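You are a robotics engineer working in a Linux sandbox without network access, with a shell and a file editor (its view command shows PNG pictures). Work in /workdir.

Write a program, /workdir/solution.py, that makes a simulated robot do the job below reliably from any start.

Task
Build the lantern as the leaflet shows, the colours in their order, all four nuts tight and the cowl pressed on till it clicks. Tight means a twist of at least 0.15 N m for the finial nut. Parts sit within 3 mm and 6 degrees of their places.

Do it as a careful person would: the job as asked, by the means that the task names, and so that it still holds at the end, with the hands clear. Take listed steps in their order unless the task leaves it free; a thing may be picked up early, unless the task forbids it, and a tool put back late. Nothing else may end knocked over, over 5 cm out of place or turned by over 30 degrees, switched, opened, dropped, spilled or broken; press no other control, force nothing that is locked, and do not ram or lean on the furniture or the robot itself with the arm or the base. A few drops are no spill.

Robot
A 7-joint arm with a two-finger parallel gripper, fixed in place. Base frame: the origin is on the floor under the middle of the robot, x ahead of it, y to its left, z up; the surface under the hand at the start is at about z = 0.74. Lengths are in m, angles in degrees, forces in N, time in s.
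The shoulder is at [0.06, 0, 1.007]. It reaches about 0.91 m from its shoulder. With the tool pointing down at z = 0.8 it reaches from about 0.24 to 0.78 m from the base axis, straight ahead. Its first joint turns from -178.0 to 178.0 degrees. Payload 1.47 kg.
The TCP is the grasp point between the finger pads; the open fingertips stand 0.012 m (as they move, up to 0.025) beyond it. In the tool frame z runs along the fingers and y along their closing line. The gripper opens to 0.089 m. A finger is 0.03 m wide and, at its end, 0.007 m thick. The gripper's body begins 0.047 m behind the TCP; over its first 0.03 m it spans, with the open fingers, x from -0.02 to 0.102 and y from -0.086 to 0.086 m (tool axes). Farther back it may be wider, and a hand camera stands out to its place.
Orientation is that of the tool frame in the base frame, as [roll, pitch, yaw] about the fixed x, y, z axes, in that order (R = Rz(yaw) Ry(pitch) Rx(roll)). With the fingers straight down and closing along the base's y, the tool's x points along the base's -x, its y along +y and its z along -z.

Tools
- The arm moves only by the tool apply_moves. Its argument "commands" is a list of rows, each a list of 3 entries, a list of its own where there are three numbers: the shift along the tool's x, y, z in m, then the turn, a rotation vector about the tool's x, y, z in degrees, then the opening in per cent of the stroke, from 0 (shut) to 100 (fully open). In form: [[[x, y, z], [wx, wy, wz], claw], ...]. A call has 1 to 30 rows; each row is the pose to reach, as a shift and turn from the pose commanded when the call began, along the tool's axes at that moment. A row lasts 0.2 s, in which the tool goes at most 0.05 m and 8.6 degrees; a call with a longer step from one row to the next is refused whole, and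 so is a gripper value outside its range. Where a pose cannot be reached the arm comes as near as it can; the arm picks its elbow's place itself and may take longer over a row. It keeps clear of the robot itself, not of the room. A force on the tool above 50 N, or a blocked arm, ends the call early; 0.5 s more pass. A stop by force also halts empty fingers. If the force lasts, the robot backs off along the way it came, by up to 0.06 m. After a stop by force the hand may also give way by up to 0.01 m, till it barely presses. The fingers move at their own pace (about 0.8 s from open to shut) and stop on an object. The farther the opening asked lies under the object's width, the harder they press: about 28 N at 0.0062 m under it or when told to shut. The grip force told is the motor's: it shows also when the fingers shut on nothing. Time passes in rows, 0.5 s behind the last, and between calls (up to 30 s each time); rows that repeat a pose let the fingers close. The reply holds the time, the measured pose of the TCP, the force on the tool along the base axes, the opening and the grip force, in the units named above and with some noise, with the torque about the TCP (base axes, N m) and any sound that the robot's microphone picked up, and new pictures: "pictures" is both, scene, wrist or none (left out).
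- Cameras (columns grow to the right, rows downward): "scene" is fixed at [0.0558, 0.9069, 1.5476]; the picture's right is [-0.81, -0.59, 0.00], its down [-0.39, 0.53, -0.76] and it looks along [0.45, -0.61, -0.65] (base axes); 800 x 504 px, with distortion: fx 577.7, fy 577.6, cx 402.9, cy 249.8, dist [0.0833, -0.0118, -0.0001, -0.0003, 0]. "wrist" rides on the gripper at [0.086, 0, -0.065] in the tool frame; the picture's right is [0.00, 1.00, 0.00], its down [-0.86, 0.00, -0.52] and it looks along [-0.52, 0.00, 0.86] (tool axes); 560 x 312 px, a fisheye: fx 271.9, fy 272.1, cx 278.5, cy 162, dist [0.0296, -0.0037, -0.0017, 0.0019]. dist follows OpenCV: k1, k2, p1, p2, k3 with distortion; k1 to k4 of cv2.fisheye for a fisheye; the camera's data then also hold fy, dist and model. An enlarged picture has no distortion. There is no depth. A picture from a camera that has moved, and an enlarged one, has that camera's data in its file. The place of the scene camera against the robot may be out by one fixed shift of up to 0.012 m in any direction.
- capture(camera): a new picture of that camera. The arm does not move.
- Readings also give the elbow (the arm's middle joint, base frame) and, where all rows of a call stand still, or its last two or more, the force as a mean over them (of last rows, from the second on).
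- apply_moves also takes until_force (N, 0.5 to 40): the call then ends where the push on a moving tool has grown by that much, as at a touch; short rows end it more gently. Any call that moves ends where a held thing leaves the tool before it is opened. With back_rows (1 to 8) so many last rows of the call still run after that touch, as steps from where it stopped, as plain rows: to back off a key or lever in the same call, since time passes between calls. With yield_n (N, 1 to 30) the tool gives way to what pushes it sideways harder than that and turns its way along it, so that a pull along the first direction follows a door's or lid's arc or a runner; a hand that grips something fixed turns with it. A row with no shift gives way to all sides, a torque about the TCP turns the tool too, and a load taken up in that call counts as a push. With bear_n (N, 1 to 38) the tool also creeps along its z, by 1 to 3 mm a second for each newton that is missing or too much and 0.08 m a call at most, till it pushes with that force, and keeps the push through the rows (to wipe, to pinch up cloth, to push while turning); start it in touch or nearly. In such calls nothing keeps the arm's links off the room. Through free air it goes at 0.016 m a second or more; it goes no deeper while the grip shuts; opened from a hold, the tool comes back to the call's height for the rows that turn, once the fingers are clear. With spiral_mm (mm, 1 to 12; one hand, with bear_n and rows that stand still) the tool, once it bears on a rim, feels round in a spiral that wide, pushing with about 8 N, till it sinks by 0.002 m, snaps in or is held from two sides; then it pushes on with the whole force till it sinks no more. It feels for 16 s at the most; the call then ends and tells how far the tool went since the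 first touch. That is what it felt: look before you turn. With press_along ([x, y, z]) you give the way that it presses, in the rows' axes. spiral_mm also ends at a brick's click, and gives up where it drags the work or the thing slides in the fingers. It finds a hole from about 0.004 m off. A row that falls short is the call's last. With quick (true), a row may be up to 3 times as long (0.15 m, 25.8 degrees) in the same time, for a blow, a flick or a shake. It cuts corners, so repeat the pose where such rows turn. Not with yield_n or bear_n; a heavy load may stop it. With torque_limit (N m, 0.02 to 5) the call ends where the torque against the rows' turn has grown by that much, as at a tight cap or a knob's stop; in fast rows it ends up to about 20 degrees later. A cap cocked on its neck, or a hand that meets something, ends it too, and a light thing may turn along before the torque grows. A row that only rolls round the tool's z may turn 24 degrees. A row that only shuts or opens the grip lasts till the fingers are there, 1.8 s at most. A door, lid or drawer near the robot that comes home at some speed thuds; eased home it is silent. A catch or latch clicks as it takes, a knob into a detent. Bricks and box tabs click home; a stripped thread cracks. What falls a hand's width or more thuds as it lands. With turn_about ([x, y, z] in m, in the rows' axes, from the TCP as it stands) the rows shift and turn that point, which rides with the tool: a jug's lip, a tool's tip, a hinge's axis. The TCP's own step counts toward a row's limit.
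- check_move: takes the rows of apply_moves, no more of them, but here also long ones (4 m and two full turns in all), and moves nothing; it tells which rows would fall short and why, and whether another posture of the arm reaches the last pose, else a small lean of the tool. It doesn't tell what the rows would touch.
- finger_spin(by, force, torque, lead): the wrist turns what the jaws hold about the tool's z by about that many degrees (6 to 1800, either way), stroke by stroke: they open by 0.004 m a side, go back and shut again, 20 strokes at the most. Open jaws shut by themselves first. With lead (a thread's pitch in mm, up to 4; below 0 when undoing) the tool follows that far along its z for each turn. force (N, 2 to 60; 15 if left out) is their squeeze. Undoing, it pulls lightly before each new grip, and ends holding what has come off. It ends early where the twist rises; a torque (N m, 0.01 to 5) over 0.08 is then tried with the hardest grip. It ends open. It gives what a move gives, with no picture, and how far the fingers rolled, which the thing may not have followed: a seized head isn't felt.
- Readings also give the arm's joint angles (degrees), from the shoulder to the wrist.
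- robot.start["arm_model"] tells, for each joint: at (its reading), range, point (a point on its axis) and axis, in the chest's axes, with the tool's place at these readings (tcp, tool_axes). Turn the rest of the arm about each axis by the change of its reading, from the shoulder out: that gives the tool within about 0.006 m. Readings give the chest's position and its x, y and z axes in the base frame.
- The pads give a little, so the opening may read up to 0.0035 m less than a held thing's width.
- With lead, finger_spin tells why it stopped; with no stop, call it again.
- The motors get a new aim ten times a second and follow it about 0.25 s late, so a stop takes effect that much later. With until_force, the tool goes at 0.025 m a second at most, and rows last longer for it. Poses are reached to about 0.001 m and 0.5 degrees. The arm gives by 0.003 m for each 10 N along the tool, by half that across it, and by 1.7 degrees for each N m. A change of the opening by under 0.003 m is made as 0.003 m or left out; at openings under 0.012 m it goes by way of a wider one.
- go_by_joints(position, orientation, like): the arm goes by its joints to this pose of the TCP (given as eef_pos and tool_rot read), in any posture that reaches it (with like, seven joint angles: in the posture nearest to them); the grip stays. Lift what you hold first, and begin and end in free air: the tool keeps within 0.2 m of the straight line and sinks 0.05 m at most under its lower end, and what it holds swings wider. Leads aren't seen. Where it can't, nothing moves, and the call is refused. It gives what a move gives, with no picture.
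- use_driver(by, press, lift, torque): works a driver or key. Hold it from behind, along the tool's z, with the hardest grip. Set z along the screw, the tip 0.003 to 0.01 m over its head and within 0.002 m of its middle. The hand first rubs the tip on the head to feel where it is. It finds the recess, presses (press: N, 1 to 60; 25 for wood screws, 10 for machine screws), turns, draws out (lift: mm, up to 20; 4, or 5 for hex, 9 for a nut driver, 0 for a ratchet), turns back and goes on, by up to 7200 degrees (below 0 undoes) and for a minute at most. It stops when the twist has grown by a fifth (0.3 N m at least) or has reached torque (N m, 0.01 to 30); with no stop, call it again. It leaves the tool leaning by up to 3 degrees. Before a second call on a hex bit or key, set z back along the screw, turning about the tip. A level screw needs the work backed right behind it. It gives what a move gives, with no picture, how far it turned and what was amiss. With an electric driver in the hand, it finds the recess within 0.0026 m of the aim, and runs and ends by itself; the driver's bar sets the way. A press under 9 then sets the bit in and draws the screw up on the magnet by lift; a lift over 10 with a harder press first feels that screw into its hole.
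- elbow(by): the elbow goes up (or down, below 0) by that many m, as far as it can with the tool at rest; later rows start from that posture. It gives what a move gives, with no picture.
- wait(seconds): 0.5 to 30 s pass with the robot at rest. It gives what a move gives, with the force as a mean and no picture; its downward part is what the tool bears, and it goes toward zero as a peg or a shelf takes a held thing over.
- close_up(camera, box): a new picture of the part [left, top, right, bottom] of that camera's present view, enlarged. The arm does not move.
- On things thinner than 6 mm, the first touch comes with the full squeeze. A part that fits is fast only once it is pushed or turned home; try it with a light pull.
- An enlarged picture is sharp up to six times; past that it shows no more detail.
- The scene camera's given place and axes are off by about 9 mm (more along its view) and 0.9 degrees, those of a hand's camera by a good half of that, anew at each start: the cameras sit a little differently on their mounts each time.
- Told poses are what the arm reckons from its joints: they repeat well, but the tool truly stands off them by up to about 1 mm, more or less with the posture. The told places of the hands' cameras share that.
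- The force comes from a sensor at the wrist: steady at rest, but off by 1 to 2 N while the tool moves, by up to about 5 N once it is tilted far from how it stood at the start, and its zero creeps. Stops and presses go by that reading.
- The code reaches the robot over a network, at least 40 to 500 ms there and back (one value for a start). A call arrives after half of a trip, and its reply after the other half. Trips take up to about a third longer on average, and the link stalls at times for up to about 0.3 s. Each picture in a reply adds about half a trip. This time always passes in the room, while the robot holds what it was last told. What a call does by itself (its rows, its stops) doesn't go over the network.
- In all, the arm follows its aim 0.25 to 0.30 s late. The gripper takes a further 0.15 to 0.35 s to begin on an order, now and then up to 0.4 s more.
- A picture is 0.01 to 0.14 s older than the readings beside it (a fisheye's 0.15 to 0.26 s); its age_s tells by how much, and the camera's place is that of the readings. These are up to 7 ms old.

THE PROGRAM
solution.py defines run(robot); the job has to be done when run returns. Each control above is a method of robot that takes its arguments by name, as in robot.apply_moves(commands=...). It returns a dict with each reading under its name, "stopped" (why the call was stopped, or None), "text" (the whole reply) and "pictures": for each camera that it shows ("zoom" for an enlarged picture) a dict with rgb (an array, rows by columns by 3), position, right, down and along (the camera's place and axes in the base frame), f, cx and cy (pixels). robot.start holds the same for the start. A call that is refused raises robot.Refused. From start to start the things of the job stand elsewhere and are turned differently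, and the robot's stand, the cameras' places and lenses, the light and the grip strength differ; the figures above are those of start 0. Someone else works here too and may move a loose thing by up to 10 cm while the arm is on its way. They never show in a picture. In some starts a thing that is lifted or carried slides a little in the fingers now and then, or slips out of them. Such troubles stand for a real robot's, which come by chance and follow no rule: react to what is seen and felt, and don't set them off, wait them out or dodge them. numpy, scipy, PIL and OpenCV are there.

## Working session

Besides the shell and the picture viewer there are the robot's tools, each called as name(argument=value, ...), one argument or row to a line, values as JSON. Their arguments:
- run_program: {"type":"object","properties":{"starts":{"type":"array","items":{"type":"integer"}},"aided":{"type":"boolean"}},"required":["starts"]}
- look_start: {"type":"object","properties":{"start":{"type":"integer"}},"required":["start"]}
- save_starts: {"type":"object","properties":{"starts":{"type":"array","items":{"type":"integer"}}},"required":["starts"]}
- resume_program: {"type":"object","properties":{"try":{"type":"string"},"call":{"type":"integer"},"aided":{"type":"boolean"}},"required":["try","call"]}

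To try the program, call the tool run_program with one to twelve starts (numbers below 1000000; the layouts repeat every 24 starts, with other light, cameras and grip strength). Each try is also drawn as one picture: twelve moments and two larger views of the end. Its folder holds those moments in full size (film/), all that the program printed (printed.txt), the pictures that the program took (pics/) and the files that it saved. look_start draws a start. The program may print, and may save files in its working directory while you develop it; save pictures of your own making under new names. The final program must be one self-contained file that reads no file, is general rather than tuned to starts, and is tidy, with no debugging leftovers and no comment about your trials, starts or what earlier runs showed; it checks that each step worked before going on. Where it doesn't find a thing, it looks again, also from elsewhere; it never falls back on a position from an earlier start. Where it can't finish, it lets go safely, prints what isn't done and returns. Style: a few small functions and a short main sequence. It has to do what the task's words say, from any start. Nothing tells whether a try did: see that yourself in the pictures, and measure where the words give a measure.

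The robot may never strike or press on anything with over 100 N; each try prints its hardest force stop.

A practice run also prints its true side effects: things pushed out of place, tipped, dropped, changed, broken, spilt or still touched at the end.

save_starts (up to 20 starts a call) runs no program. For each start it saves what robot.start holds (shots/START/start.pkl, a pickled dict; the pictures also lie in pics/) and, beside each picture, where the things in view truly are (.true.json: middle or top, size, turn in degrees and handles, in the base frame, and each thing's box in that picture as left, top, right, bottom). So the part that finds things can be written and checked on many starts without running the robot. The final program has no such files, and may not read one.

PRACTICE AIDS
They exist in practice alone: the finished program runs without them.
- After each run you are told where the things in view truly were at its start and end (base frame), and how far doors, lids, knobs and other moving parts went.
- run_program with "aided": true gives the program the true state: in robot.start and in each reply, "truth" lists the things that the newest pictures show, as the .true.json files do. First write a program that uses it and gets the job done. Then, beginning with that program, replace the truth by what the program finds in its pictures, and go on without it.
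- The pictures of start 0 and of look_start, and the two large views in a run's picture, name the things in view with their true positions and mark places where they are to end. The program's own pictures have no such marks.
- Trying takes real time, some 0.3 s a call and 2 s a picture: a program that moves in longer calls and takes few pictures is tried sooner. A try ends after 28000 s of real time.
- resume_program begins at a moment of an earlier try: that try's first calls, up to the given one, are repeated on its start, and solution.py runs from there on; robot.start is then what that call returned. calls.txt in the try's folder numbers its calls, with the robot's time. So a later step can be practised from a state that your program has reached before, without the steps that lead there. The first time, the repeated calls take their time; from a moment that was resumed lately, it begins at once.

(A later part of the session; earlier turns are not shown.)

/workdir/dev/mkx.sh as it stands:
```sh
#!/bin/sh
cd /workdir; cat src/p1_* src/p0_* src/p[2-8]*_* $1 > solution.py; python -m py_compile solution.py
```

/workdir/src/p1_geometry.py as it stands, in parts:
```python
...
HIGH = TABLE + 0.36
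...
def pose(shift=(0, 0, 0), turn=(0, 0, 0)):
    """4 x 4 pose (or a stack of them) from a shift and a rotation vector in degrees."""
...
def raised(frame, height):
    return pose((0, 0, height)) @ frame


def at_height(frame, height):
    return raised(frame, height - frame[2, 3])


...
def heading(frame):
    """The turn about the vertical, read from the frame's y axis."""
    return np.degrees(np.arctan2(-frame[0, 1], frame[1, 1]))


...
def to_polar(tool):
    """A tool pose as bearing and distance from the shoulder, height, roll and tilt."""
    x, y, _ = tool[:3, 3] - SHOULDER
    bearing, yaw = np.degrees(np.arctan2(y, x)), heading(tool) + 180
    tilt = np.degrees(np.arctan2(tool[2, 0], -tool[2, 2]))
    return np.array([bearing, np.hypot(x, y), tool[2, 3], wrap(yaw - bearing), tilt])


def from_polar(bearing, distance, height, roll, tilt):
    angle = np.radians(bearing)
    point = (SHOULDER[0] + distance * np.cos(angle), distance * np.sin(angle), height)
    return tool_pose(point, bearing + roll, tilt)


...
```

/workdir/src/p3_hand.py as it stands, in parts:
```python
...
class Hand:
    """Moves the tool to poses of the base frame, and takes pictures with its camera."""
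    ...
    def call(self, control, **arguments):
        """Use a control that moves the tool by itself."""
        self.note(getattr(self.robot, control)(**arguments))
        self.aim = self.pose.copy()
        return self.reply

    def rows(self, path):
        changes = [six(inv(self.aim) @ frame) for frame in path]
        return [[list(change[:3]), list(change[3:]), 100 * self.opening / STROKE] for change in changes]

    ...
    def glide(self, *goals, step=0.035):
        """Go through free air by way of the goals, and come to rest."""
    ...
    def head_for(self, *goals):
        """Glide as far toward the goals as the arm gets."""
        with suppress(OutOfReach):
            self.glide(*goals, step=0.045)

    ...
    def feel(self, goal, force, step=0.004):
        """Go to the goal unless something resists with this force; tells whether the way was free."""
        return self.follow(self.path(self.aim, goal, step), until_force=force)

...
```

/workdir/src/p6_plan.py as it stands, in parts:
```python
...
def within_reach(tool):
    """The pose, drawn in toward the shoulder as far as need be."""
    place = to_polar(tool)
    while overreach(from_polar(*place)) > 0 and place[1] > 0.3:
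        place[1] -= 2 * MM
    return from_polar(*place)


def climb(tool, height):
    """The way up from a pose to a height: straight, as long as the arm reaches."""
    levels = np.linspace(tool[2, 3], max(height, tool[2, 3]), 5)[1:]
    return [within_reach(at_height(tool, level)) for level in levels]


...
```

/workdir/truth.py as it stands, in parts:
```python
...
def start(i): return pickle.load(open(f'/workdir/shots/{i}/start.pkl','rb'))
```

```bash
cd /workdir; python dev/sum.py 034 | cut -c1-230 | grep -v TRUTH | awk '!s[$0]++' | head -90
```

```text
===== 034_start2
yellow pane: near #33 [142] [419.6 387.3 752.4] sup 0.38 t 381 err [-0.4 1.3 0.4] tilt 0/0 dyaw 0.5
spins 360 900 720 176! 1! 360 900 720 187! 40 360 900 720 193! 1! 360 900 720 177! 1! | press n0.1 n0.0 n-0.0 n0.2 c-0.6*
===== 034_start12
post: inspect #24 [90] [846.3 -39.2 750.9] sup 0.02 t 193 err [ 43.3 80.8 -66.1] tilt 0/89 dyaw 42.1
post: SETBACK the post is not where it was seen 0.0323 None t 193 [713. -75. 952.] None
green pane: near #39 [139] [595.9 395.1 752.6] sup 0.19 t 304 err [0.9 0.1 0.6] tilt 0/0 dyaw -2.5
green pane: SETBACK the green pane has been moved 0.0185 None t 304 [596. 395. 902.] None
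green pane: down 6 [-0.1 0.5 96.3 0.2 -0.1 0.3
green pane: down 12 [-0.1 0.7 96.1 0.1 -0.4 0.4
green pane: down 6 [-0. 0.2 96.1 -0.2 -0.1 -0.1
green pane: down 12 [ 0. 0.4 96. 0.1 -0.3 -0. 
green pane: down 6 [-0. 0.5 96.1 0.2 -0.2 -0. 
green pane: down 12 [ 0. 0.6 96.2 0.1 0. 0.1
green pane: down 6 [ 0. 0.5 96.1 -0. -0.3 0.1
green pane: down 12 [-0. 0.7 96. -0. -0.4 0.1
yellow pane: near #53 [208] [546.2 395.8 752.5] sup 0.14 t 455 err [1.2 0.8 0.5] tilt 0/0 dyaw -2.0
yellow pane: SETBACK the yellow pane has been moved 0.0188 None t 455 [546. 395. 902.] None
yellow pane: near #63 [233] [546. 395.5 752.5] sup 0.18 t 495 err [1. 0.5 0.5] tilt 0/0 dyaw -2.4
yellow pane: SETBACK the yellow pane has been moved 0.0182 None t 495 [548. 394. 902.] None
blue pane: inspect #74 [269] [650.9 395.5 752.6] sup 0.20 t 566 err [5.9 0.5 0.6] tilt 0/0 dyaw -10.4
blue pane: SETBACK the blue pane is not where it was seen 0.0158 None t 566 [550. 434. 927.] None
blue pane: inspect #83 [292] [636.2 381.9 752.6] sup 0.10 t 601 err [ -8.8 -13.1 0.6] tilt 0/0 dyaw -82.2
blue pane: SETBACK the blue pane is not where it was seen 0.0281 None t 601 [640. 275. 928.] None
blue pane: inspect #92 [315] [644.6 417.7 752.6] sup 0.23 t 638 err [-0.4 22.7 0.6] tilt 0/0 dyaw -89.8
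blue pane: SETBACK the blue pane is not where it was seen 0.0399 None t 638 [631. 328. 926.] None
blue pane: inspect #101 [338] [650.6 395.5 752.6] sup 0.20 t 673 err [5.6 0.5 0.6] tilt 0/0 dyaw -10.0
blue pane: SETBACK the blue pane is not where it was seen 0.0521 None t 673 [551. 434. 927.] None
blue pane: inspect #110 [361] [666.3 407. 752.6] sup 0.06 t 707 err [21.3 12. 0.6] tilt 0/0 dyaw 39.7
blue pane: SETBACK the blue pane is not where it was seen 0.064 None t 707 [602. 329. 926.] None
blue pane: inspect #119 [384] [671.8 371.6 752.6] sup 0.06 t 740 err [ 26.8 -23.4 0.6] tilt 0/0 dyaw -51.9
blue pane: SETBACK the blue pane is not where it was seen 0.0759 None t 740 [644. 262. 927.] None
blue pane: GAVE UP
Traceback (most recent call last):
  File "solution.py", line 1256, in run
    do_step(hand, bench, kind, seat)
    ~~~~~~~^^^^^^^^^^^^^^^^^^^^^^^^^
  File "solution.py", line 1247, in do_step
    raise DeadEnd(f"the {kind.name} could not be fitted")
<run_path>.DeadEnd: the blue pane could not be fitted

spins  | press 
===== 034_start15
post: SETBACK the hand cannot get at the post 0.0324 None t 266 [562. 423. 952.] None
blue pane: down 6 [ -0.6 0. 107.4 0. 0.1 -0.1
blue pane: down 12 [ -0.7 -0.9 107.1 -0.1 -0. -0.2
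blue pane: down 6 [ -0.5 -0.4 107.3 -0.1 -0. -0.2
blue pane: down 12 [ -0.6 -0.6 107.2 0. -0. -0.1
blue pane: down 6 [ -0.8 -1.1 107.3 -0.1 0.2 -0.2
blue pane: down 12 [ -0.4 -2. 106.9 0. -0.2 -0.1
blue pane: down 6 [ -0.6 0.6 107.4 0.2 0.5 0.3
blue pane: down 12 [ -0.3 -0.6 107.3 0. 0.3 0.3
blue pane: down 6 [ -0.6 0.3 107.2 -0.1 0.1 -0.2
blue pane: down 12 [ -0.5 -0.1 106.8 -0.1 -0.3 -0.
blue pane: down 6 [ -1.7 -0.4 106.3 0.1 0.2 0.2
blue pane: down 12 [-0.2 0.3 9.7 -0.1 0.1 0.2
roof: near #47 [221] [567.5 596.6 740.3] sup 0.02 t 566 err [-73.5 -20.4 0.3] tilt 0/0 dyaw -0.2
roof: SETBACK the roof has been moved 0.0457 None t 566 [561. 581. 842.] None
nut: SETBACK the arm was stopped: stopped in row 3: the held thing left the tool 0.0 None t 890 [ 650. -207. 829.] [ 1. 0. 61.]
spins 360 900 720 172! 1! 360 900 720 196! 1! 360 900 720 192! 1! 360 900 720 202! 1! | press b0.8 n0.1 n0.1 n0.2 n0.0 c-0.2*
===== 034_start17
post: down 6 [ 0.5 0.6 119.6 -0. -0. 0.2
roof: down 6 [ 0.2 0.6 15.1 -0.2 -0.1 0.1
nut: GAVE UP
  File "solution.py", line 1242, in do_step
    return fit(hand, bench, kind, bench.base @ seat)
  File "solution.py", line 1215, in fit
    screw_down(hand, seat)
    ~~~~~~~~~~^^^^^^^^^^^^
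  File "solution.py", line 1171, in screw_down
    raise DeadEnd("the nut could not be turned: " + reply["stopped"])
<run_path>.DeadEnd: the nut could not be turned: the grip shut on nothing
spins 170? spin 170.0 2 the grip shut on nothing thud t 476 | press 
===== 034_start20
post: down 6 [ 0.2 -1. 3. -0.4 -0.1 -0.4
post: down 12 [ 0.4 -1. 3. -0.4 -0.1 -0.4
post: held -4.6 (0.65)
post: inspect #29 [122] [855.4 423. 747.6] sup 0.16 t 285 err [229.9 322.4 -58.3] tilt 0/89 dyaw -25.4
post: SETBACK the post is not where it was seen 0.0324 None t 285 [605. 369. 951.] None
nut: SETBACK the arm was stopped: stopped in row 13: the held thing left the tool 0.0 thud t 549 [567. 15. 957.] [102. 89. 191.]
nut: SETBACK the arm was stopped: stopped in row 3: the held thing left the tool 0.0 None t 597 [ 525. -100. 828.] [-0. 0. 62.]
nut: SETBACK the fingers met something at the nut 0.0388 None t 876 [540. -23. 779.] None
spins 360 900 720 195! 1! 360 900 720 192! 1! 360 900 720 175! 1! 360 900 720 176! 1! | press n-0.9 n-0.7 n-0.5 n-0.5 c-1.1*
===== 034_start21
socket:  NOTE out of reach, approached as far as the arm can: row 9 (row 9: the arm would meet the robot's body; short by 0.003 m and 7.0 degrees)|joints allow a turn about the tool's z of: [0.0, -190.0]|chest posi [169.1, -44.7, 
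socket: SETBACK the arm was stopped: stopped in row 7: the held thing left the tool 0.0187 thud t 73 [200. 683. 924.] [ -4. -19. 153.]
socket:  NOTE out of reach, approached as far as the arm can: row 8 (row 8: the arm would meet the robot's body; short by 0.005 m and 1.0 degrees)|joints allow a turn about the tool's z of: [0.0, -200.0]|chest posi [172.6, -38.3, 
candle: down 6 [ 0. -0.4 3.8 -0.2 0. 0.1
candle: down 12 [ 0.6 -0.1 3.7 -0.2 0. 0.2
post: inspect #36 [126] [-111.2 755.2 754. ] sup 0.20 t 266 err [-311.8 226.9 -54.3] tilt 0/91 dyaw -22.0
```

```bash
cd /workdir && grep -A14 "^ROOF" runs/034_start45/log1.txt | cut -c1-330; grep -A8 "^NUT" runs/034_start17/log1.txt | cut -c1-250; grep "NOTE" runs/034_start21/log1.txt | head -5 | cut -c1-330; grep -h "find post" runs/034_start{12,15,20,21,45}/log2.txt | awk '$NF==90 || $3<0.45' | head -30
```

```text
ROOF
  inspect #46 [209] [-215.4  509.8  740.4] sup 0.85 t 524 err [-0.4 -0.2  0.4] tilt 0/0 dyaw 0.3
  grasp price 0.0 roll -0 tilt 0 lean 0
  NOTE out of reach, approached as far as the arm can: row 6 (row 6: the arm would meet the robot's body; short by 0.019 m and 7.0 degrees)|joints allow a turn about the tool's z of: [0.0, -180.0]|chest posi [166.7, -4.2, -48.0, 129.6, -5.5, 30.7, 4.0]
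SETBACK the arm does not get there 0.0461 None t 529 [-190.  460.  960.] None
  NOTE out of reach, approached as far as the arm can: row 4 (row 4: the arm would meet the robot's body; short by 0.009 m and 0.0 degrees)|joints allow a turn about the tool's z of: [0.0, -130.0]|chest posi [156.6, -48.1, -25.7, 138.6, -29.6, 62.9, 24.4]
  TRUTH [('lantern roof', [-0.215, 0.51, 0.766], 0)]
  inspect #55 [233] [-215.7  510.   740.4] sup 0.89 t 568 err [-0.7 -0.   0.4] tilt 0/0 dyaw 0.3
  grasp price 0.0 roll -0 tilt 0 lean 0
  NOTE out of reach, approached as far as the arm can: row 6 (row 6: the arm would meet the robot's body; short by 0.015 m and 6.0 degrees)|joints allow a turn about the tool's z of: [0.0, -180.0]|chest posi [157.6, -4.9, -38.9, 131.5, -6.3, 28.2, 4.7]
SETBACK the arm does not get there 0.0461 None t 572 [-188.  458.  960.] None
  NOTE out of reach, approached as far as the arm can: row 6 (row 6: the arm would meet the robot's body; short by 0.03 m and 5.0 degrees)|joints allow a turn about the tool's z of: [0.0, -200.0]|chest posit [157.0, -39.0, -27.3, 132.2, -24.8, 62.5, 20.3]
  TRUTH [('lantern roof', [-0.215, 0.51, 0.766], 0)]
  inspect #64 [259] [-215.3  510.1  740.4] sup 0.86 t 615 err [-0.3  0.1  0.4] tilt 0/0 dyaw 0.3
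  grasp price 0.0 roll -0 tilt 0 lean 0
NUT
  inspect #38 [186] [369.5 279.8 740.7] sup 0.68 t 436 err [0.5 0.8 1.2] tilt 0/0
  grasp price 0.0 roll 3 tilt 0 lean 0
  near #39 [188] [369.2 279.3 740.9] sup 0.64 t 440 err [0.2 0.3 1.4] tilt 0/0
  seat price 16.3 [29.    0.62  0.89  1.04  0.21]
  down 6 [ 0.2 -0.8  5.9 -0.2 -0.1 -0. ] [-0.6, -1.2, -4.2] [-0.01, -0.17, 0.0] 
  spin 170.0 2 the grip shut on nothing thud t 476
GAVE UP
Traceback (most recent call last):
```

```bash
cd /workdir && cat dev/sh.py dev/sh2.py | head -40; grep -h " down" runs/034_start{2,15,20,25}/log1.txt | awk '{gsub(/\[/," ");gsub(/\]/," "); if ($5>5 && $5<7.5) print}' | cut -c1-140; grep -B12 -A3 "spin 170" runs/034_start17/log2.txt | cut -c1-420; grep -h "find post" runs/034_start{12,15,20,45}/log2.txt | cut -c1-50 | head -44 | paste - - - -
```

```text
from lib import *
G=load('123456'); globals().update(G)
K={k.name:k for k,_ in STEPS}
V=views(G,sys.argv[1]); ims=[]; size=int(sys.argv[3]) if len(sys.argv)>3 else 320
for i in map(int,sys.argv[2].split(',')):
    v=V[i]
    if v.rec['fits']:
        w,n,f,s=v.rec['fits'][-1]; im=overlay(G,v,K[n].shape,f,size,crop=int(sys.argv[4]) if len(sys.argv)>4 else 30)
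    else: im=cv2.resize(v.rgb,None,fx=size/max(v.rgb.shape),fy=size/max(v.rgb.shape),interpolation=cv2.INTER_AREA)
    im=np.ascontiguousarray(im); cv2.putText(im,str(i),(3,14),0,.5,(255,255,0),1); ims.append(im)
mont(ims,min(len(ims),1400//size),'/workdir/v/m1.png')
from lib import *
G=load('123456'); globals().update(G)
K={k.name:k for k,_ in STEPS}; ims=[]
what,name=sys.argv[1:3]; size=int(sys.argv[3])
for run in sys.argv[4:]:
    for i,v in enumerate(views(G,run)):
        for w,n,f,s in v.rec['fits']:
            if w==what and name in n:
                im=np.ascontiguousarray(overlay(G,v,K[n].shape,f,size,crop=60)); cv2.putText(im,'%s #%d %.2f'%(run[4:],i,s),(3,14),0,.5,(255,255,0),1); ims.append(im)
mont(ims,min(len(ims),1400//size),'/workdir/v/m1.png')
  down 6   0.2 -0.1  6.4  0.   0.1  0.1   -0.3, 0.2, 0.6   -0.04, -0.03, 0.03  
  down 6  -0.1 -0.4  6.2  0.  -0.1 -0.1   -0.3, 0.2, 0.3   -0.06, -0.03, -0.01  
  down 6  -0.2 -0.5  6.4 -0.2 -0.1  0.1   0.2, 0.0, -0.2   -0.05, 0.1, 0.01  
  down 6   0.2 -0.3  6.4  0.1 -0.2  0.1   -0.7, 0.0, -0.2   -0.06, -0.07, 0.02  
  down 6   0.   0.4  6.4  0.  -0.  -0.1   -0.6, 0.0, 0.0   0.05, -0.02, 0.03  
  down 6   0.7  0.6  6.5  0.1 -0.2 -0.1   -0.3, 0.4, -0.3   -0.05, -0.06, -0.02  
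  down 6  -0.1  0.3  6.6  0.1  0.2 -0.1   -0.8, -0.3, 0.2   0.05, -0.07, 0.0  
  down 6  -0.3  0.6  6.1  0.1  0.2  0.1   0.0, -0.2, 0.0   0.05, 0.05, 0.0  
  down 6  -0.3 -0.4  6.2  0.  -0.1 -0.2   0.0, -0.4, 0.3   0.03, 0.01, -0.01  
  down 6   0.2 -0.6  6.1 -0.1  0.1 -0.3   0.4, -0.2, 0.6   0.03, 0.06, 0.01  
  down 6   0.5 -0.5  6.5 -0.2 -0.3  0.1   -0.1, -0.4, 0.7   0.03, 0.08, -0.01  
  down 6   0.5 -0.4  7.   0.1  0.1 -0.1   0.2, -0.3, 0.8   0.01, 0.05, -0.01  
  down 6   0.5  0.4  6.3  0.1 -0.1  0.    0.1, -0.3, 0.4   0.1, 0.01, 0.0  
  down 6  0.8 0.5 6.4 0.1 0.2 0.2   0.1, -0.2, 1.1   0.07, 0.02, 0.01  
  down 6  0.2 0.5 6.4 0.2 0.1 0.1   0.6, 0.3, 0.7   0.05, 0.03, 0.0  
  down 6  -0.1  0.4  6.3  0.1  0.2  0.1   0.0, -0.4, 0.6   0.05, 0.02, -0.01  
    move [369.7 280.8 767.2] [-0.5, -0.3, 0.0] 0.0388  
  closed 0.0244 28.3 [-0.7, -0.2, 0.0]
    move [370.  280.3 777.1] [-0.6, -0.4, -0.5] 0.0244  
    miss [ 1.18 -0.13  0.06  0.1   0.1  -0.  ]
  seat price 16.3 [29.    0.62  0.89  1.04  0.21]
    move [598.8 299.3 914.5] [-0.7, 0.0, -0.4] 0.0244  
    miss [ 0.35 -0.53  0.24  0.03  0.19  0.04]
    move [598.8 299.3 914.6] [-0.4, -0.2, -0.5] 0.0244  
    miss [ 0.35 -0.53  0.07 -0.07  0.19  0.04]
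    move [599.2 298.1 898.1] [-0.6, -1.2, -4.2] 0.0244 stopped in row 6: the force on the tool changed by as much as was asked; the commanded pos 
  down 6 [ 0.2 -0.8  5.9 -0.2 -0.1 -0. ] [-0.6, -1.2, -4.2] [-0.01, -0.17, 0.0] 
    [195] finger_spin {'by': 360, 'force': 15, 'torque': 0.18, 'lead': 1.0} t: 475.6 | eef_pos: [0.5985, 0.3006, 0.8994] | tool_rot: [-179.9, -0.5, 39.8] | wrist_force: [-0.1, 0.4, 1.3] | mean force: [-0.08, 0.19, 1.23] | torque: [0.08, -0.06, 0.0] | width: 0.0 | finger_force: 23.3 | joint angles: [24.8, 31.6, 5.6, 85.1, -3.1, 63.0, -8.9] | elbow: [0.2379, 0.088, 1.229] | chest position: [-0.0002, 0.0001, 1.007] | ch
  spin 170.0 2 the grip shut on nothing thud t 476
GAVE UP
Traceback (most recent call last):
  File "solution.py", line 1256, in run
  find post 0.64 [0.737 0.029 0.   ] lean 0	  find post 0.57 [ 0.749 -0.031  0.   ] lean 0	  find post 0.55 [ 0.797 -0.019  0.   ] lean 90	  find post 0.53 [ 0.817 -0.091  0.   ] lean 90
```

```bash
cd /workdir && tail -8 runs/034_start17/calls.txt | cut -c1-200; cat > dev/e16.py <<'E'
def run(robot):
    robot.start["pictures"]=robot.capture(camera="wrist")["pictures"]
    r=robot.wait(seconds=1); print(r["text"][:400])
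    r=robot.close_up(camera="wrist", box=[230,170,330,260]); print([t for t in r.get("truth",[]) if "nut" in t["name"] or "roof" in t["name"]])
    robot.close_up(camera="scene", box=[330,150,480,280])
    for k in range(3):
        r=robot.finger_spin(by=60,force=15,torque=0.18,lead=1.0); print(r["text"][:260], r["stopped"])
        r=robot.close_up(camera="wrist", box=[230,170,330,260]); print([t for t in r.get("truth",[]) if "nut" in t["name"]])
E
dev/mkx.sh dev/e16.py
```

```text
190 444.4 s apply_moves
191 445.6 s apply_moves
192 451.4 s apply_moves
193 452.6 s apply_moves
194 454.4 s apply_moves
195 475.6 s finger_spin
196 476.6 s apply_moves
197 479.2 s apply_moves
```

resume_program(
  try="034_start17",
  call=194,
  aided=true,
)

```text
start 17: the program ran to its end; ended at 483 s after 10 calls; force stops 0; side effects: none; picture: runs/035_start17/film.png
truly, at the start (base frame, m): candle socket middle [0.406, -0.06, 0.75], turned -9.0 degrees; votive candle middle [0.417, 0.206, 0.767], turned 42.0 degrees; corner post middle [0.692, 0.117, 0.818], turned -113.0 degrees; blue pane middle [0.471, 0.451, 0.802], turned -81.0 degrees; corner post middle [0.669, 0.061, 0.818], turned -113.0 degrees; yellow pane middle [0.372, 0.436, 0.802], turned -81.0 degrees; corner post middle [0.645, 0.006, 0.818], turned -113.0 degrees; red pane middle [0.521, 0.459, 0.802], turned -81.0 degrees; corner post middle [0.622, -0.049, 0.818], turned -113.0 degrees; green pane middle [0.422, 0.444, 0.802], turned -81.0 degrees; lantern roof middle [0.542, 0.681, 0.766], turned 104.0 degrees; finial nut middle [0.676, 0.239, 0.749], turned 104.0 degrees; finial nut middle [0.369, 0.279, 0.749], turned 115.0 degrees; finial nut middle [0.451, -0.195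, 0.749], turned -11.0 degrees; finial nut middle [0.733, -0.187, 0.749], turned -163.0 degrees; chimney cowl middle [0.532, -0.134, 0.753], turned -64.0 degrees
truly, at the end (base frame, m): corner post middle [0.502, 0.202, 0.807], turned -90.0 degrees; blue pane middle [0.503, 0.251, 0.809], turned -90.0 degrees; corner post middle [0.502, 0.298, 0.807], turned -180.0 degrees; corner post middle [0.598, 0.202, 0.807], turned 179.0 degrees; corner post middle [0.598, 0.298, 0.807], turned -179.0 degrees; green pane middle [0.55, 0.299, 0.809], turned -180.0 degrees; lantern roof middle [0.55, 0.251, 0.885], turned 0.0 degrees; finial nut middle [0.676, 0.239, 0.749], turned 104.0 degrees; finial nut middle [0.598, 0.298, 0.881], turned -73.0 degrees; finial nut middle [0.451, -0.195, 0.749], turned -11.0 degrees; finial nut middle [0.733, -0.187, 0.749], turned -163.0 degrees; chimney cowl middle [0.532, -0.134, 0.753], turned -64.0 degrees; lantern base middle [0.55, 0.25, 0.807], turned -90.0 degrees; slotted block middle [0.446, 0.448, 0.756], turned -81.0 degrees; post block middle [0.657, 0.034, 0.77], turned -113.0 degrees; leaflet middle [0.784, 0.58, 0.873], turned -80.0 degrees
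pos: [0.5989, 0.2992, 0.9006]
tool_rot: [-179.7, -0.1, -30.0]
wrist_force: [-0.4, -0.4, 0.1]
mean force: [-0.6, -0.36, 0.72]
torque: [0.08, -0.06, 0.0]
width: 0.0376
finger_force: 0.0
joint angles: [33.5, 31.6, -5.8, 84.9, 3.5, 63.4, 57.0]
elbow:  None
[{'name': 'finial nut', 'centre': [0.676, 0.239, 0.749], 'size': [0.025, 0.025, 0.019], 'yaw': 104.0, 'tilt': 0, 'foot_top_z': [0.74, 0.759]}, {'name': 'finial nut', 'centre': [0.598, 0.307, 0.881], 'size': [0.025, 0.025, 0.019], 'yaw': 36.0, 'tilt': 44, 'foot_top_z': [0.862, 0.9]}, {'name': 'finial nut', 'centre': [0.451, -0.195, 0.749], 'size': [0.025, 0.025, 0.019], 'yaw': -11.0, 'tilt': 0, 'foot_top_z': [0.74, 0.759]}, {'name': 'finial nut', 'centre': [0.733, -0.187, 0.749], 'size': [0.025, 0.025, 0.019], 'yaw': -163.0, 'tilt': 0, 'foot_top_z': [0.74, 0.759]}]
t: 469.2
eef_pos: [0.6013, 0.2993, 0.9013]
tool_rot: [-180.0, 0.1, -90.0]
wrist_force: [-0.3, -0.1, 0.2]
mean force: [-0.3, -0.33, -0.03]
torque: [0.04, -0.05, 0.0]
width: 0.0412
finger_force: 0.1
joint angles: [40.7, 33.0, -15.7, 83.5, 9.5, 64.7, 113.5]
elbow None
[{'name': 'finial nut', 'centre': [0.676, 0.239, 0.749], 'size': [0.025, 0.025, 0.019], 'yaw': 104.0, 'tilt': 0, 'foot_top_z': [0.74, 0.759]}, {'name': 'finial nut', 'centre': [0.604, 0.303, 0.881], 'size': [0.025, 0.025, 0.019], 'yaw': -19.0, 'tilt': 44, 'foot_top_z': [0.862, 0.9]}, {'name': 'finial nut', 'centre': [0.451, -0.195, 0.749], 'size': [0.025, 0.025, 0.019], 'yaw': -11.0, 'tilt': 0, 'foot_top_z': [0.74, 0.759]}, {'name': 'finial nut', 'centre': [0.733, -0.187, 0.749], 'size': [0.025, 0.025, 0.019], 'yaw': -163.0, 'tilt': 0, 'foot_top_z': [0.74, 0.759]}]
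t: 483.2
eef_pos: [0.6, 0.2958, 0.9054]
tool_rot: [-179.7, 0.0, -89.0]
wrist_force: [-0.5, -0.3, 0.0]
mean force: [-0.4, -0.17, 0.19]
torque: [0.08, -0.08, -0.01]
width: 0.0404
finger_force: 0.2
joint angles: [40.3, 32.0, -15.2, 84.4, 8.7, 64.5, 112.6]
elbow:  None
[{'name': 'finial nut', 'centre': [0.676, 0.239, 0.749], 'size': [0.025, 0.025, 0.019], 'yaw': 104.0, 'tilt': 0, 'foot_top_z': [0.74, 0.759]}, {'name': 'finial nut', 'centre': [0.598, 0.298, 0.881], 'size': [0.025, 0.025, 0.019], 'yaw': -73.0, 'tilt': 0, 'foot_top_z': [0.871, 0.89]}, {'name': 'finial nut', 'centre': [0.451, -0.195, 0.749], 'size': [0.025, 0.025, 0.019], 'yaw': -11.0, 'tilt': 0, 'foot_top_z': [0.74, 0.759]}, {'name': 'finial nut', 'centre': [0.733, -0.187, 0.749], 'size': [0.025, 0.025, 0.019], 'yaw': -163.0, 'tilt': 0, 'foot_top_z': [0.74, 0.759]}]
```

```bash
cd /workdir && head -c 1500 runs/035_start17/printed.txt | tr '\n' '|'; ls runs/035_start17/pics; python - <<'E'
import cv2,glob,numpy as np
fs=sorted(glob.glob('/workdir/runs/035_start17/pics/*zoom*.png'))
ims=[cv2.resize(cv2.imread(f),(450,405)) for f in fs]
while len(ims)<6: ims.append(np.zeros_like(ims[0]))
cv2.imwrite('/workdir/v/m1.png',np.vstack([np.hstack(ims[:3]),np.hstack(ims[3:6])]))
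E
```

```text
t: 456.0|eef_pos: [0.5993, 0.299, 0.9011]|tool_rot: [180.0, -0.4, 30.0]|wrist_force: [-0.5, -0.8, 0.7]|mean force: [-0.16, -0.63, 0.29]|torque: [0.02, -0.11, 0.0]|width: 0.0244|finger_force: 27.9|joint angles: [27.9, 31.4, 1.5, 84.9, -0.9, 63.3, -0.5]|elbow: [0.2339, 0.094, 1.2301]|chest position: [-0.0002, 0.0001, 1.007]|chest axes: [[1.0, 0.0, 0.0], [0.0, 1.0, 0.0], [0.0, 0.0, 1.0]]|[{'name': 'lantern roof', 'centre': [0.55, 0.251, 0.885], 'size': [0.14, 0.14, 0.052], 'yaw': 0.0, 'tilt': 0, 'foot_top_z': [0.859, 0.911], 'handles': [[0.55, 0.251, 0.896]]}, {'name': 'finial nut', 'centre': [0.676, 0.239, 0.749], 'size': [0.025, 0.025, 0.019], 'yaw': 104.0, 'tilt': 0, 'foot_top_z': [0.74, 0.759]}, {'name': 'finial nut', 'centre': [0.598, 0.299, 0.884], 'size': [0.025, 0.025, 0.019], 'yaw': 102.0, 'tilt': 0, 'foot_top_z': [0.874, 0.893]}, {'name': 'finial nut', 'centre': [0.451, -0.195, 0.749], 'size': [0.025, 0.025, 0.019], 'yaw': -11.0, 'tilt': 0, 'foot_top_z': [0.74, 0.759]}, {'name': 'finial nut', 'centre': [0.733, -0.187, 0.749], 'size': [0.025, 0.025, 0.019], 'yaw': -163.0, 'tilt': 0, 'foot_top_z': [0.74, 0.759]}]|t: 462.7|eef_pos: [0.5989, 0.2992, 0.9006]|tool_rot: [-179.7, -0.1, -30.0]|wrist_force: [-0.4, -0.4, 0.1]|mean force: [-0.6, -0.36, 0.72]|torque: [0.08, -0.06, 0.0]|width: 0.0376|finger_force: 0.0|joint angles: [33.5, 31.6, -5.8, 84.9, 3.5, 63.4, 57.0]|elbow:  None|[{'name': 'finial nut', 'centre': [0.676, 0.239, 0.749], 'size': [0.025, 0.025, 0.019], 'yaw': 104236_wrist.json
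236_wrist.png
238_zoom.json
238_zoom.png
239_zoom.json
239_zoom.png
241_zoom.json
241_zoom.png
244_zoom.json
244_zoom.png
246_zoom.json
246_zoom.png
```

View /workdir/v/m1.png

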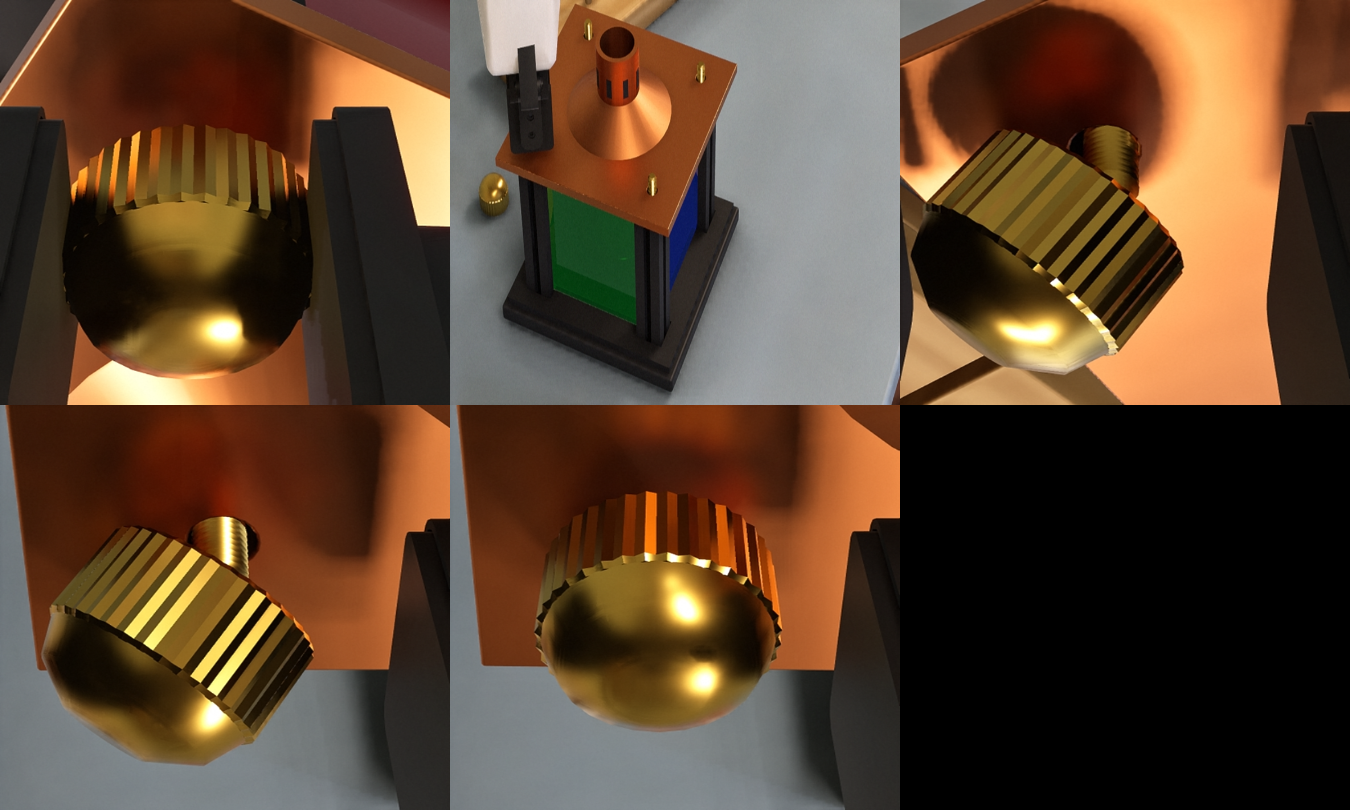

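```bash
cd /workdir && cat > dev/e16.py <<'E'
def run(robot):
    robot.start["pictures"]=robot.capture(camera="wrist")["pictures"]
    hand=Hand(robot); hand.opening=0
    def show(w):
        r=robot.close_up(camera="wrist", box=[230,170,330,260])
        print(w,(hand.pose[:3,3]*1000).round(1),"%.0f"%heading(hand.pose),hand.reply["wrist_force"],hand.reply["torque"],hand.reply["stopped"],hand.reply["t"],[(t["centre"],t["tilt"],t["yaw"]) for t in r.get("truth",[]) if "nut" in t["name"] and t["centre"][2]>0.8])
    hand.call("wait",seconds=0.5); show("wait")
    hand.feel(raised(hand.aim,0.003),4); show("pull")
    hand.call("apply_moves",commands=hand.rows([hand.aim]*6),bear_n=5); show("bear")
    hand.feel(raised(hand.aim,0.003),4); show("pull")
    hand.call("apply_moves",commands=hand.rows([hand.aim]*6),bear_n=5); show("bear")
    hand.call("apply_moves",commands=hand.rows([hand.aim@pose(turn=(0,0,12*k)) for k in range(1,9)]),bear_n=5); show("roll")
    hand.feel(raised(hand.aim,0.003),4); show("pull")
    hand.call("wait",seconds=0.5); show("wait")
    hand.call("finger_spin",by=360,force=15,torque=0.18,lead=1.0); show("spin")
E
dev/mkx.sh dev/e16.py
```

```text
(no output)
```

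resume_program(
  try="034_start17",
  call=194,
  aided=true,
)

```text
start 17: the program ran to its end; ended at 493 s after 19 calls; force stops 0; side effects: none; picture: runs/036_start17/film.png
truly, at the start (base frame, m): candle socket middle [0.406, -0.06, 0.75], turned -9.0 degrees; votive candle middle [0.417, 0.206, 0.767], turned 42.0 degrees; corner post middle [0.692, 0.117, 0.818], turned -113.0 degrees; blue pane middle [0.471, 0.451, 0.802], turned -81.0 degrees; corner post middle [0.669, 0.061, 0.818], turned -113.0 degrees; yellow pane middle [0.372, 0.436, 0.802], turned -81.0 degrees; corner post middle [0.645, 0.006, 0.818], turned -113.0 degrees; red pane middle [0.521, 0.459, 0.802], turned -81.0 degrees; corner post middle [0.622, -0.049, 0.818], turned -113.0 degrees; green pane middle [0.422, 0.444, 0.802], turned -81.0 degrees; lantern roof middle [0.542, 0.681, 0.766], turned 104.0 degrees; finial nut middle [0.676, 0.239, 0.749], turned 104.0 degrees; finial nut middle [0.369, 0.279, 0.749], turned 115.0 degrees; finial nut middle [0.451, -0.195, 0.749], turned -11.0 degrees; finial nut middle [0.733, -0.187, 0.749], turned -163.0 degrees; chimney cowl middle [0.532, -0.134, 0.753], turned -64.0 degrees
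truly, at the end (base frame, m): corner post middle [0.502, 0.203, 0.807], turned -90.0 degrees; blue pane middle [0.503, 0.251, 0.809], turned -90.0 degrees; corner post middle [0.502, 0.299, 0.807], turned -180.0 degrees; corner post middle [0.598, 0.202, 0.807], turned 179.0 degrees; corner post middle [0.598, 0.298, 0.807], turned -179.0 degrees; green pane middle [0.55, 0.299, 0.809], turned -180.0 degrees; lantern roof middle [0.55, 0.251, 0.885], turned 0.0 degrees; finial nut middle [0.676, 0.239, 0.749], turned 104.0 degrees; finial nut middle [0.598, 0.298, 0.88], turned 8.0 degrees; finial nut middle [0.451, -0.195, 0.749], turned -11.0 degrees; finial nut middle [0.733, -0.187, 0.749], turned -163.0 degrees; chimney cowl middle [0.532, -0.134, 0.753], turned -64.0 degrees; lantern base middle [0.55, 0.25, 0.807], turned -90.0 degrees; slotted block middle [0.446, 0.448, 0.756], turned -81.0 degrees; post block middle [0.657, 0.034, 0.77], turned -113.0 degrees; leaflet middle [0.784, 0.58, 0.873], turned -80.0 degrees
wait [599.3 299.1 901.1] -150 [-0.1, -0.9, 0.4] [0.06, -0.06, 0.01] None 455.5 [([0.598, 0.299, 0.884], 0, 102.0)]
pull [599.  299.4 904.2] -150 [-0.5, -0.1, -0.5] [0.03, -0.08, 0.01] None 456.4 [([0.597, 0.299, 0.887], 0, 102.0)]
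bear [599.5 298.3 898.2] -150 [-1.4, -3.1, 3.7] [0.05, -0.08, 0.0] None 458.3 [([0.598, 0.298, 0.881], 0, 103.0)]
pull [599.5 298.3 898.2] -150 [0.4, -2.6, 0.6] [0.03, -0.13, 0.0] None 459.2 [([0.598, 0.298, 0.881], 0, 103.0)]
bear [599.5 298.3 898.2] -150 [-1.4, -3.8, 4.7] [-0.01, -0.02, -0.01] None 461.1 [([0.598, 0.298, 0.881], 0, 103.0)]
roll [598.8 296.2 897.8] 114 [-3.1, -6.6, 5.0] [-0.05, -0.08, 0.03] None 463.4 [([0.598, 0.298, 0.881], 0, 8.0)]
pull [598.7 296.2 897.8] 114 [-1.1, -5.6, 2.5] [-0.05, -0.04, 0.03] None 464.2 [([0.598, 0.298, 0.881], 0, 8.0)]
wait [598.7 296.2 897.8] 114 [-0.5, -5.4, 2.4] [-0.05, 0.01, 0.02] None 465.4 [([0.598, 0.298, 0.881], 0, 8.0)]
spin [597.9 297.4 896. ] 114 [-0.3, -0.4, 0.1] [0.07, -0.05, 0.0] None 493.2 [([0.598, 0.298, 0.88], 0, 8.0)]
```

View /workdir/runs/034_start45/film.png

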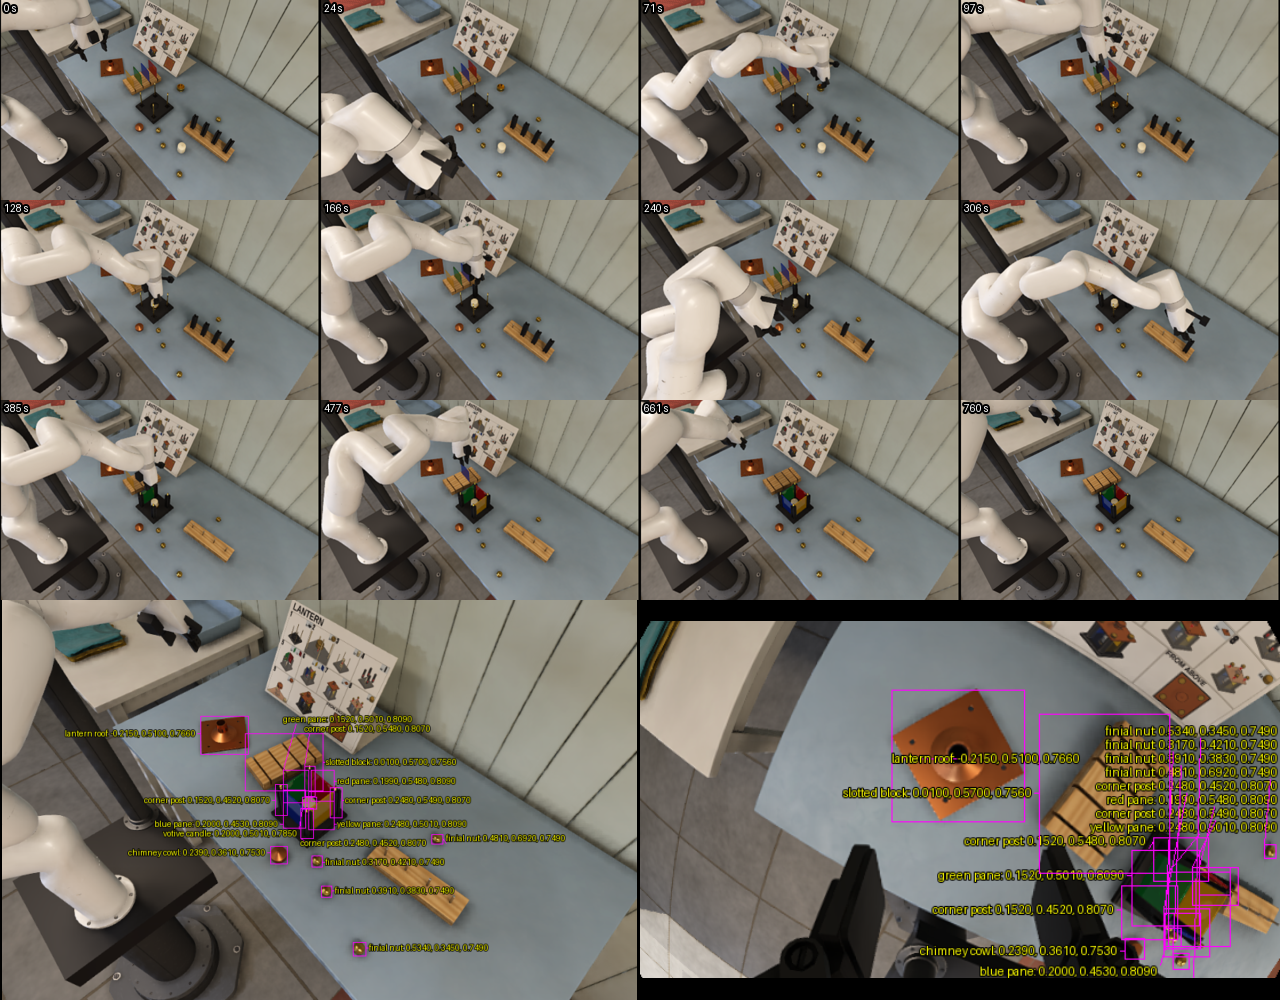

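```bash
cd /workdir && cat > dev/e16.py <<'E'
def run(robot):
    robot.start["pictures"]=robot.capture(camera="wrist")["pictures"]
    hand=Hand(robot); hand.opening=0
    def show(w):
        r=robot.close_up(camera="wrist", box=[230,170,330,260])
        print(w,(hand.pose[:3,3]*1000).round(1),"%.0f"%heading(hand.pose),hand.reply["wrist_force"],hand.reply["torque"],hand.reply["stopped"],hand.reply["t"],[(t["centre"],t["tilt"],t["yaw"]) for t in r.get("truth",[]) if "nut" in t["name"] and t["centre"][2]>0.8])
    hand.call("wait",seconds=0.5); show("wait")
    hand.call("apply_moves",commands=hand.rows([hand.aim]*6),bear_n=5); show("bear"); print(hand.reply["text"][-300:].replace("\n","|"))
    hand.feel(raised(hand.aim,0.007),9,step=0.002); show("pull")
    hand.call("apply_moves",commands=hand.rows([hand.aim]*6+[hand.aim@pose(turn=(0,0,15*k)) for k in range(1,5)]),bear_n=5); show("roll")
    hand.feel(raised(hand.aim,0.007),9,step=0.002); show("pull")
    hand.call("wait",seconds=0.5); show("wait")
    hand.call("finger_spin",by=360,force=15,torque=0.18,lead=1.0); show("spin")
E
dev/mkx.sh dev/e16.py
```

```text
(no output)
```

resume_program(
  try="034_start17",
  call=194,
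  aided=true,
)

```text
start 17: the program ran to its end; ended at 485 s after 15 calls; force stops 0; side effects: none; picture: runs/037_start17/film.png
truly, at the start (base frame, m): candle socket middle [0.406, -0.06, 0.75], turned -9.0 degrees; votive candle middle [0.417, 0.206, 0.767], turned 42.0 degrees; corner post middle [0.692, 0.117, 0.818], turned -113.0 degrees; blue pane middle [0.471, 0.451, 0.802], turned -81.0 degrees; corner post middle [0.669, 0.061, 0.818], turned -113.0 degrees; yellow pane middle [0.372, 0.436, 0.802], turned -81.0 degrees; corner post middle [0.645, 0.006, 0.818], turned -113.0 degrees; red pane middle [0.521, 0.459, 0.802], turned -81.0 degrees; corner post middle [0.622, -0.049, 0.818], turned -113.0 degrees; green pane middle [0.422, 0.444, 0.802], turned -81.0 degrees; lantern roof middle [0.542, 0.681, 0.766], turned 104.0 degrees; finial nut middle [0.676, 0.239, 0.749], turned 104.0 degrees; finial nut middle [0.369, 0.279, 0.749], turned 115.0 degrees; finial nut middle [0.451, -0.195, 0.749], turned -11.0 degrees; finial nut middle [0.733, -0.187, 0.749], turned -163.0 degrees; chimney cowl middle [0.532, -0.134, 0.753], turned -64.0 degrees
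truly, at the end (base frame, m): corner post middle [0.502, 0.202, 0.807], turned -90.0 degrees; blue pane middle [0.503, 0.251, 0.809], turned -90.0 degrees; corner post middle [0.502, 0.298, 0.807], turned -180.0 degrees; corner post middle [0.598, 0.202, 0.807], turned 179.0 degrees; red pane middle [0.598, 0.251, 0.809], turned -90.0 degrees; corner post middle [0.598, 0.298, 0.807], turned -179.0 degrees; green pane middle [0.55, 0.299, 0.809], turned -180.0 degrees; lantern roof middle [0.55, 0.251, 0.885], turned 0.0 degrees; finial nut middle [0.676, 0.239, 0.749], turned 104.0 degrees; finial nut middle [0.398, 0.509, 0.752], turned -107.0 degrees; finial nut middle [0.451, -0.195, 0.749], turned -11.0 degrees; finial nut middle [0.733, -0.187, 0.749], turned -163.0 degrees; chimney cowl middle [0.532, -0.134, 0.753], turned -64.0 degrees; lantern base middle [0.55, 0.25, 0.807], turned -90.0 degrees; slotted block middle [0.446, 0.448, 0.756], turned -81.0 degrees; post block middle [0.657, 0.034, 0.77], turned -113.0 degrees
wait [599.3 299.1 901.1] -150 [0.0, -0.7, 0.6] [0.02, -0.05, 0.01] None 455.6 [([0.598, 0.299, 0.884], 0, 102.0)]
bear [599.5 298.8 898.2] -150 [-0.9, -2.9, 3.8] [0.02, 0.01, 0.0] None 457.4 [([0.598, 0.298, 0.881], 0, 103.0)]
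 0.0]|width: 0.0244|finger_force: 27.8|joint angles: [27.8, 31.6, 1.5, 85.1, -0.9, 62.9, -0.4]|elbow: [0.2349, 0.094, 1.229]|joints allow a turn about the tool's z of: [190.0, -190.0]|chest position: [-0.0003, -0.0, 1.007]|chest axes: [[1.0, 0.0, 0.0001], [0.0, 1.0, 0.0001], [-0.0001, -0.0001, 1.0]]
pull [598.4 299.7 902. ] -150 [-0.5, -0.4, -0.4] [0.08, -0.07, -0.01] None 459.1 [([0.597, 0.3, 0.885], 0, 103.0)]
roll [599.8 299.2 901.1] 150 [0.3, -0.6, 5.2] [0.02, -0.02, 0.0] None 461.7 [([0.598, 0.3, 0.884], 1, 43.0)]
pull [599.  299.  905.2] 150 [-0.4, -0.3, -0.6] [0.06, -0.06, 0.0] None 463.2 [([0.598, 0.3, 0.888], 1, 43.0)]
wait [599.  299.1 905.1] 150 [-0.5, -0.3, -0.5] [0.07, -0.07, 0.0] None 464.4 [([0.598, 0.3, 0.888], 1, 43.0)]
spin [598.5 299.3 902.4] -140 [-0.5, -0.2, 0.1] [0.05, -0.07, 0.01] the grip shut on nothing 484.8 []
```

```bash
cd /workdir && python - <<'E'
s=open('dev/e16.py').read()
i=s.index('    hand.call("apply_moves",commands=hand.rows([hand.aim]*6),bear_n=5)'); j=s.index('    hand.call("apply_moves",commands=hand.rows([hand.aim]*6+')
open('dev/e16.py','w').write(s[:i]+s[j:])
E
dev/mkx.sh dev/e16.py; grep calibrated runs/034_start*/log1.txt | sed 's/.*_start//' | awk -F'] ' '{print substr($1,1,3), $2}'
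```

```text
12/ 0.65 [ 0.6487  0.2002  0.7406  0.0068  0.0681 -0.0799]
15/ 0.75 [ 0.5499  0.1996  0.7403 -0.0189 -0.0014 -0.0578]
17/ 0.73 [ 0.5504  0.2506  0.7407  0.1103 -0.0579  0.0412]
2/l 0.66 [ 0.5506  0.2     0.7404  0.1106 -0.084  -0.147 ]
20/ 0.73 [ 0.5995  0.1012  0.74    0.0859 -0.0032  0.0647]
21/ 0.64 [ 0.201   0.5002  0.7399  0.1028 -0.0161 -0.0643]
25/ 0.71 [ 0.4994  0.3001  0.7402 -0.0661 -0.026   0.1604]
45/ 0.71 [ 0.1998  0.5002  0.7404  0.0265 -0.0285  0.0148]
```

resume_program(
  try="034_start17",
  call=194,
  aided=true,
)

```text
start 17: the program ran to its end; ended at 489 s after 11 calls; force stops 0; side effects: none; picture: runs/038_start17/film.png
truly, at the start (base frame, m): candle socket middle [0.406, -0.06, 0.75], turned -9.0 degrees; votive candle middle [0.417, 0.206, 0.767], turned 42.0 degrees; corner post middle [0.692, 0.117, 0.818], turned -113.0 degrees; blue pane middle [0.471, 0.451, 0.802], turned -81.0 degrees; corner post middle [0.669, 0.061, 0.818], turned -113.0 degrees; yellow pane middle [0.372, 0.436, 0.802], turned -81.0 degrees; corner post middle [0.645, 0.006, 0.818], turned -113.0 degrees; red pane middle [0.521, 0.459, 0.802], turned -81.0 degrees; corner post middle [0.622, -0.049, 0.818], turned -113.0 degrees; green pane middle [0.422, 0.444, 0.802], turned -81.0 degrees; lantern roof middle [0.542, 0.681, 0.766], turned 104.0 degrees; finial nut middle [0.676, 0.239, 0.749], turned 104.0 degrees; finial nut middle [0.369, 0.279, 0.749], turned 115.0 degrees; finial nut middle [0.451, -0.195, 0.749], turned -11.0 degrees; finial nut middle [0.733, -0.187, 0.749], turned -163.0 degrees; chimney cowl middle [0.532, -0.134, 0.753], turned -64.0 degrees
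truly, at the end (base frame, m): corner post middle [0.502, 0.202, 0.807], turned -90.0 degrees; blue pane middle [0.503, 0.251, 0.809], turned -90.0 degrees; corner post middle [0.502, 0.298, 0.807], turned -180.0 degrees; corner post middle [0.598, 0.202, 0.807], turned 179.0 degrees; red pane middle [0.598, 0.251, 0.809], turned -90.0 degrees; corner post middle [0.598, 0.298, 0.807], turned -179.0 degrees; green pane middle [0.55, 0.299, 0.809], turned -180.0 degrees; lantern roof middle [0.55, 0.251, 0.885], turned 0.0 degrees; finial nut middle [0.676, 0.239, 0.749], turned 104.0 degrees; finial nut middle [0.598, 0.298, 0.88], turned 44.0 degrees; finial nut middle [0.451, -0.195, 0.749], turned -11.0 degrees; finial nut middle [0.733, -0.187, 0.749], turned -163.0 degrees; chimney cowl middle [0.532, -0.134, 0.753], turned -64.0 degrees; lantern base middle [0.55, 0.25, 0.807], turned -90.0 degrees; slotted block middle [0.446, 0.448, 0.756], turned -81.0 degrees; post block middle [0.657, 0.034, 0.77], turned -113.0 degrees
wait [599.3 299.1 901.1] -150 [-0.1, -0.9, 0.4] [0.06, -0.06, 0.01] None 455.5 [([0.598, 0.299, 0.884], 0, 102.0)]
roll [599.6 296.8 898. ] 150 [-0.9, -3.7, 3.9] [0.04, 0.03, 0.03] None 458.2 [([0.598, 0.298, 0.881], 0, 43.0)]
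pull [599.6 296.8 898. ] 150 [3.5, -2.1, -4.7] [0.11, -0.17, -0.01] None 459.7 [([0.598, 0.298, 0.881], 0, 43.0)]
wait [599.6 296.9 898. ] 150 [3.8, -1.9, -4.4] [0.09, -0.13, -0.02] None 460.9 [([0.598, 0.298, 0.881], 0, 43.0)]
spin [597.9 297.6 897.8] 150 [-0.3, -0.2, 0.1] [0.05, -0.04, 0.0] None 489.3 [([0.598, 0.298, 0.88], 0, 44.0)]
```

```bash
cd /workdir && cat > dev/e17.py <<'E'
def run(robot):
    robot.start["pictures"]=robot.capture(camera="wrist")["pictures"]
    hand=Hand(robot); hand.opening=0.046
    def show(w): print(w,to_polar(hand.pose).round(2),hand.reply["joint angles"],hand.reply["elbow"],hand.reply["t"])
    show("start")
    goal=from_polar(118.4,0.58,0.80,0,0)
    for z in (1.1,0.96,0.8):
        print(robot.check_move(commands=hand.rows([at_height(goal,z)]))["text"][:500].replace("\n","|"))
    hand.head_for(*climb(hand.aim,HIGH)); show("up")
    top=within_reach(at_height(goal,HIGH))
    try:
        r=hand.call("go_by_joints",position=list(top[:3,3]),orientation=list(Rotation.from_matrix(top[:3,:3]).as_euler("xyz",True))); show("joints"); print(r["text"][-200:])
    except robot.Refused as e: print("refused",e)
    try:
        hand.glide(*climb(goal,HIGH)[::-1],goal); show("down")
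        hand.glide(raised(goal,0.2)); show("up")
        hand.glide(from_polar(74,0.52,1.0,0,0)); show("over")
    except Setback as e: print(e, hand.reply["text"][-400:]); show("fail")
E
dev/mkx.sh dev/e17.py
```

```text
(no output)
```

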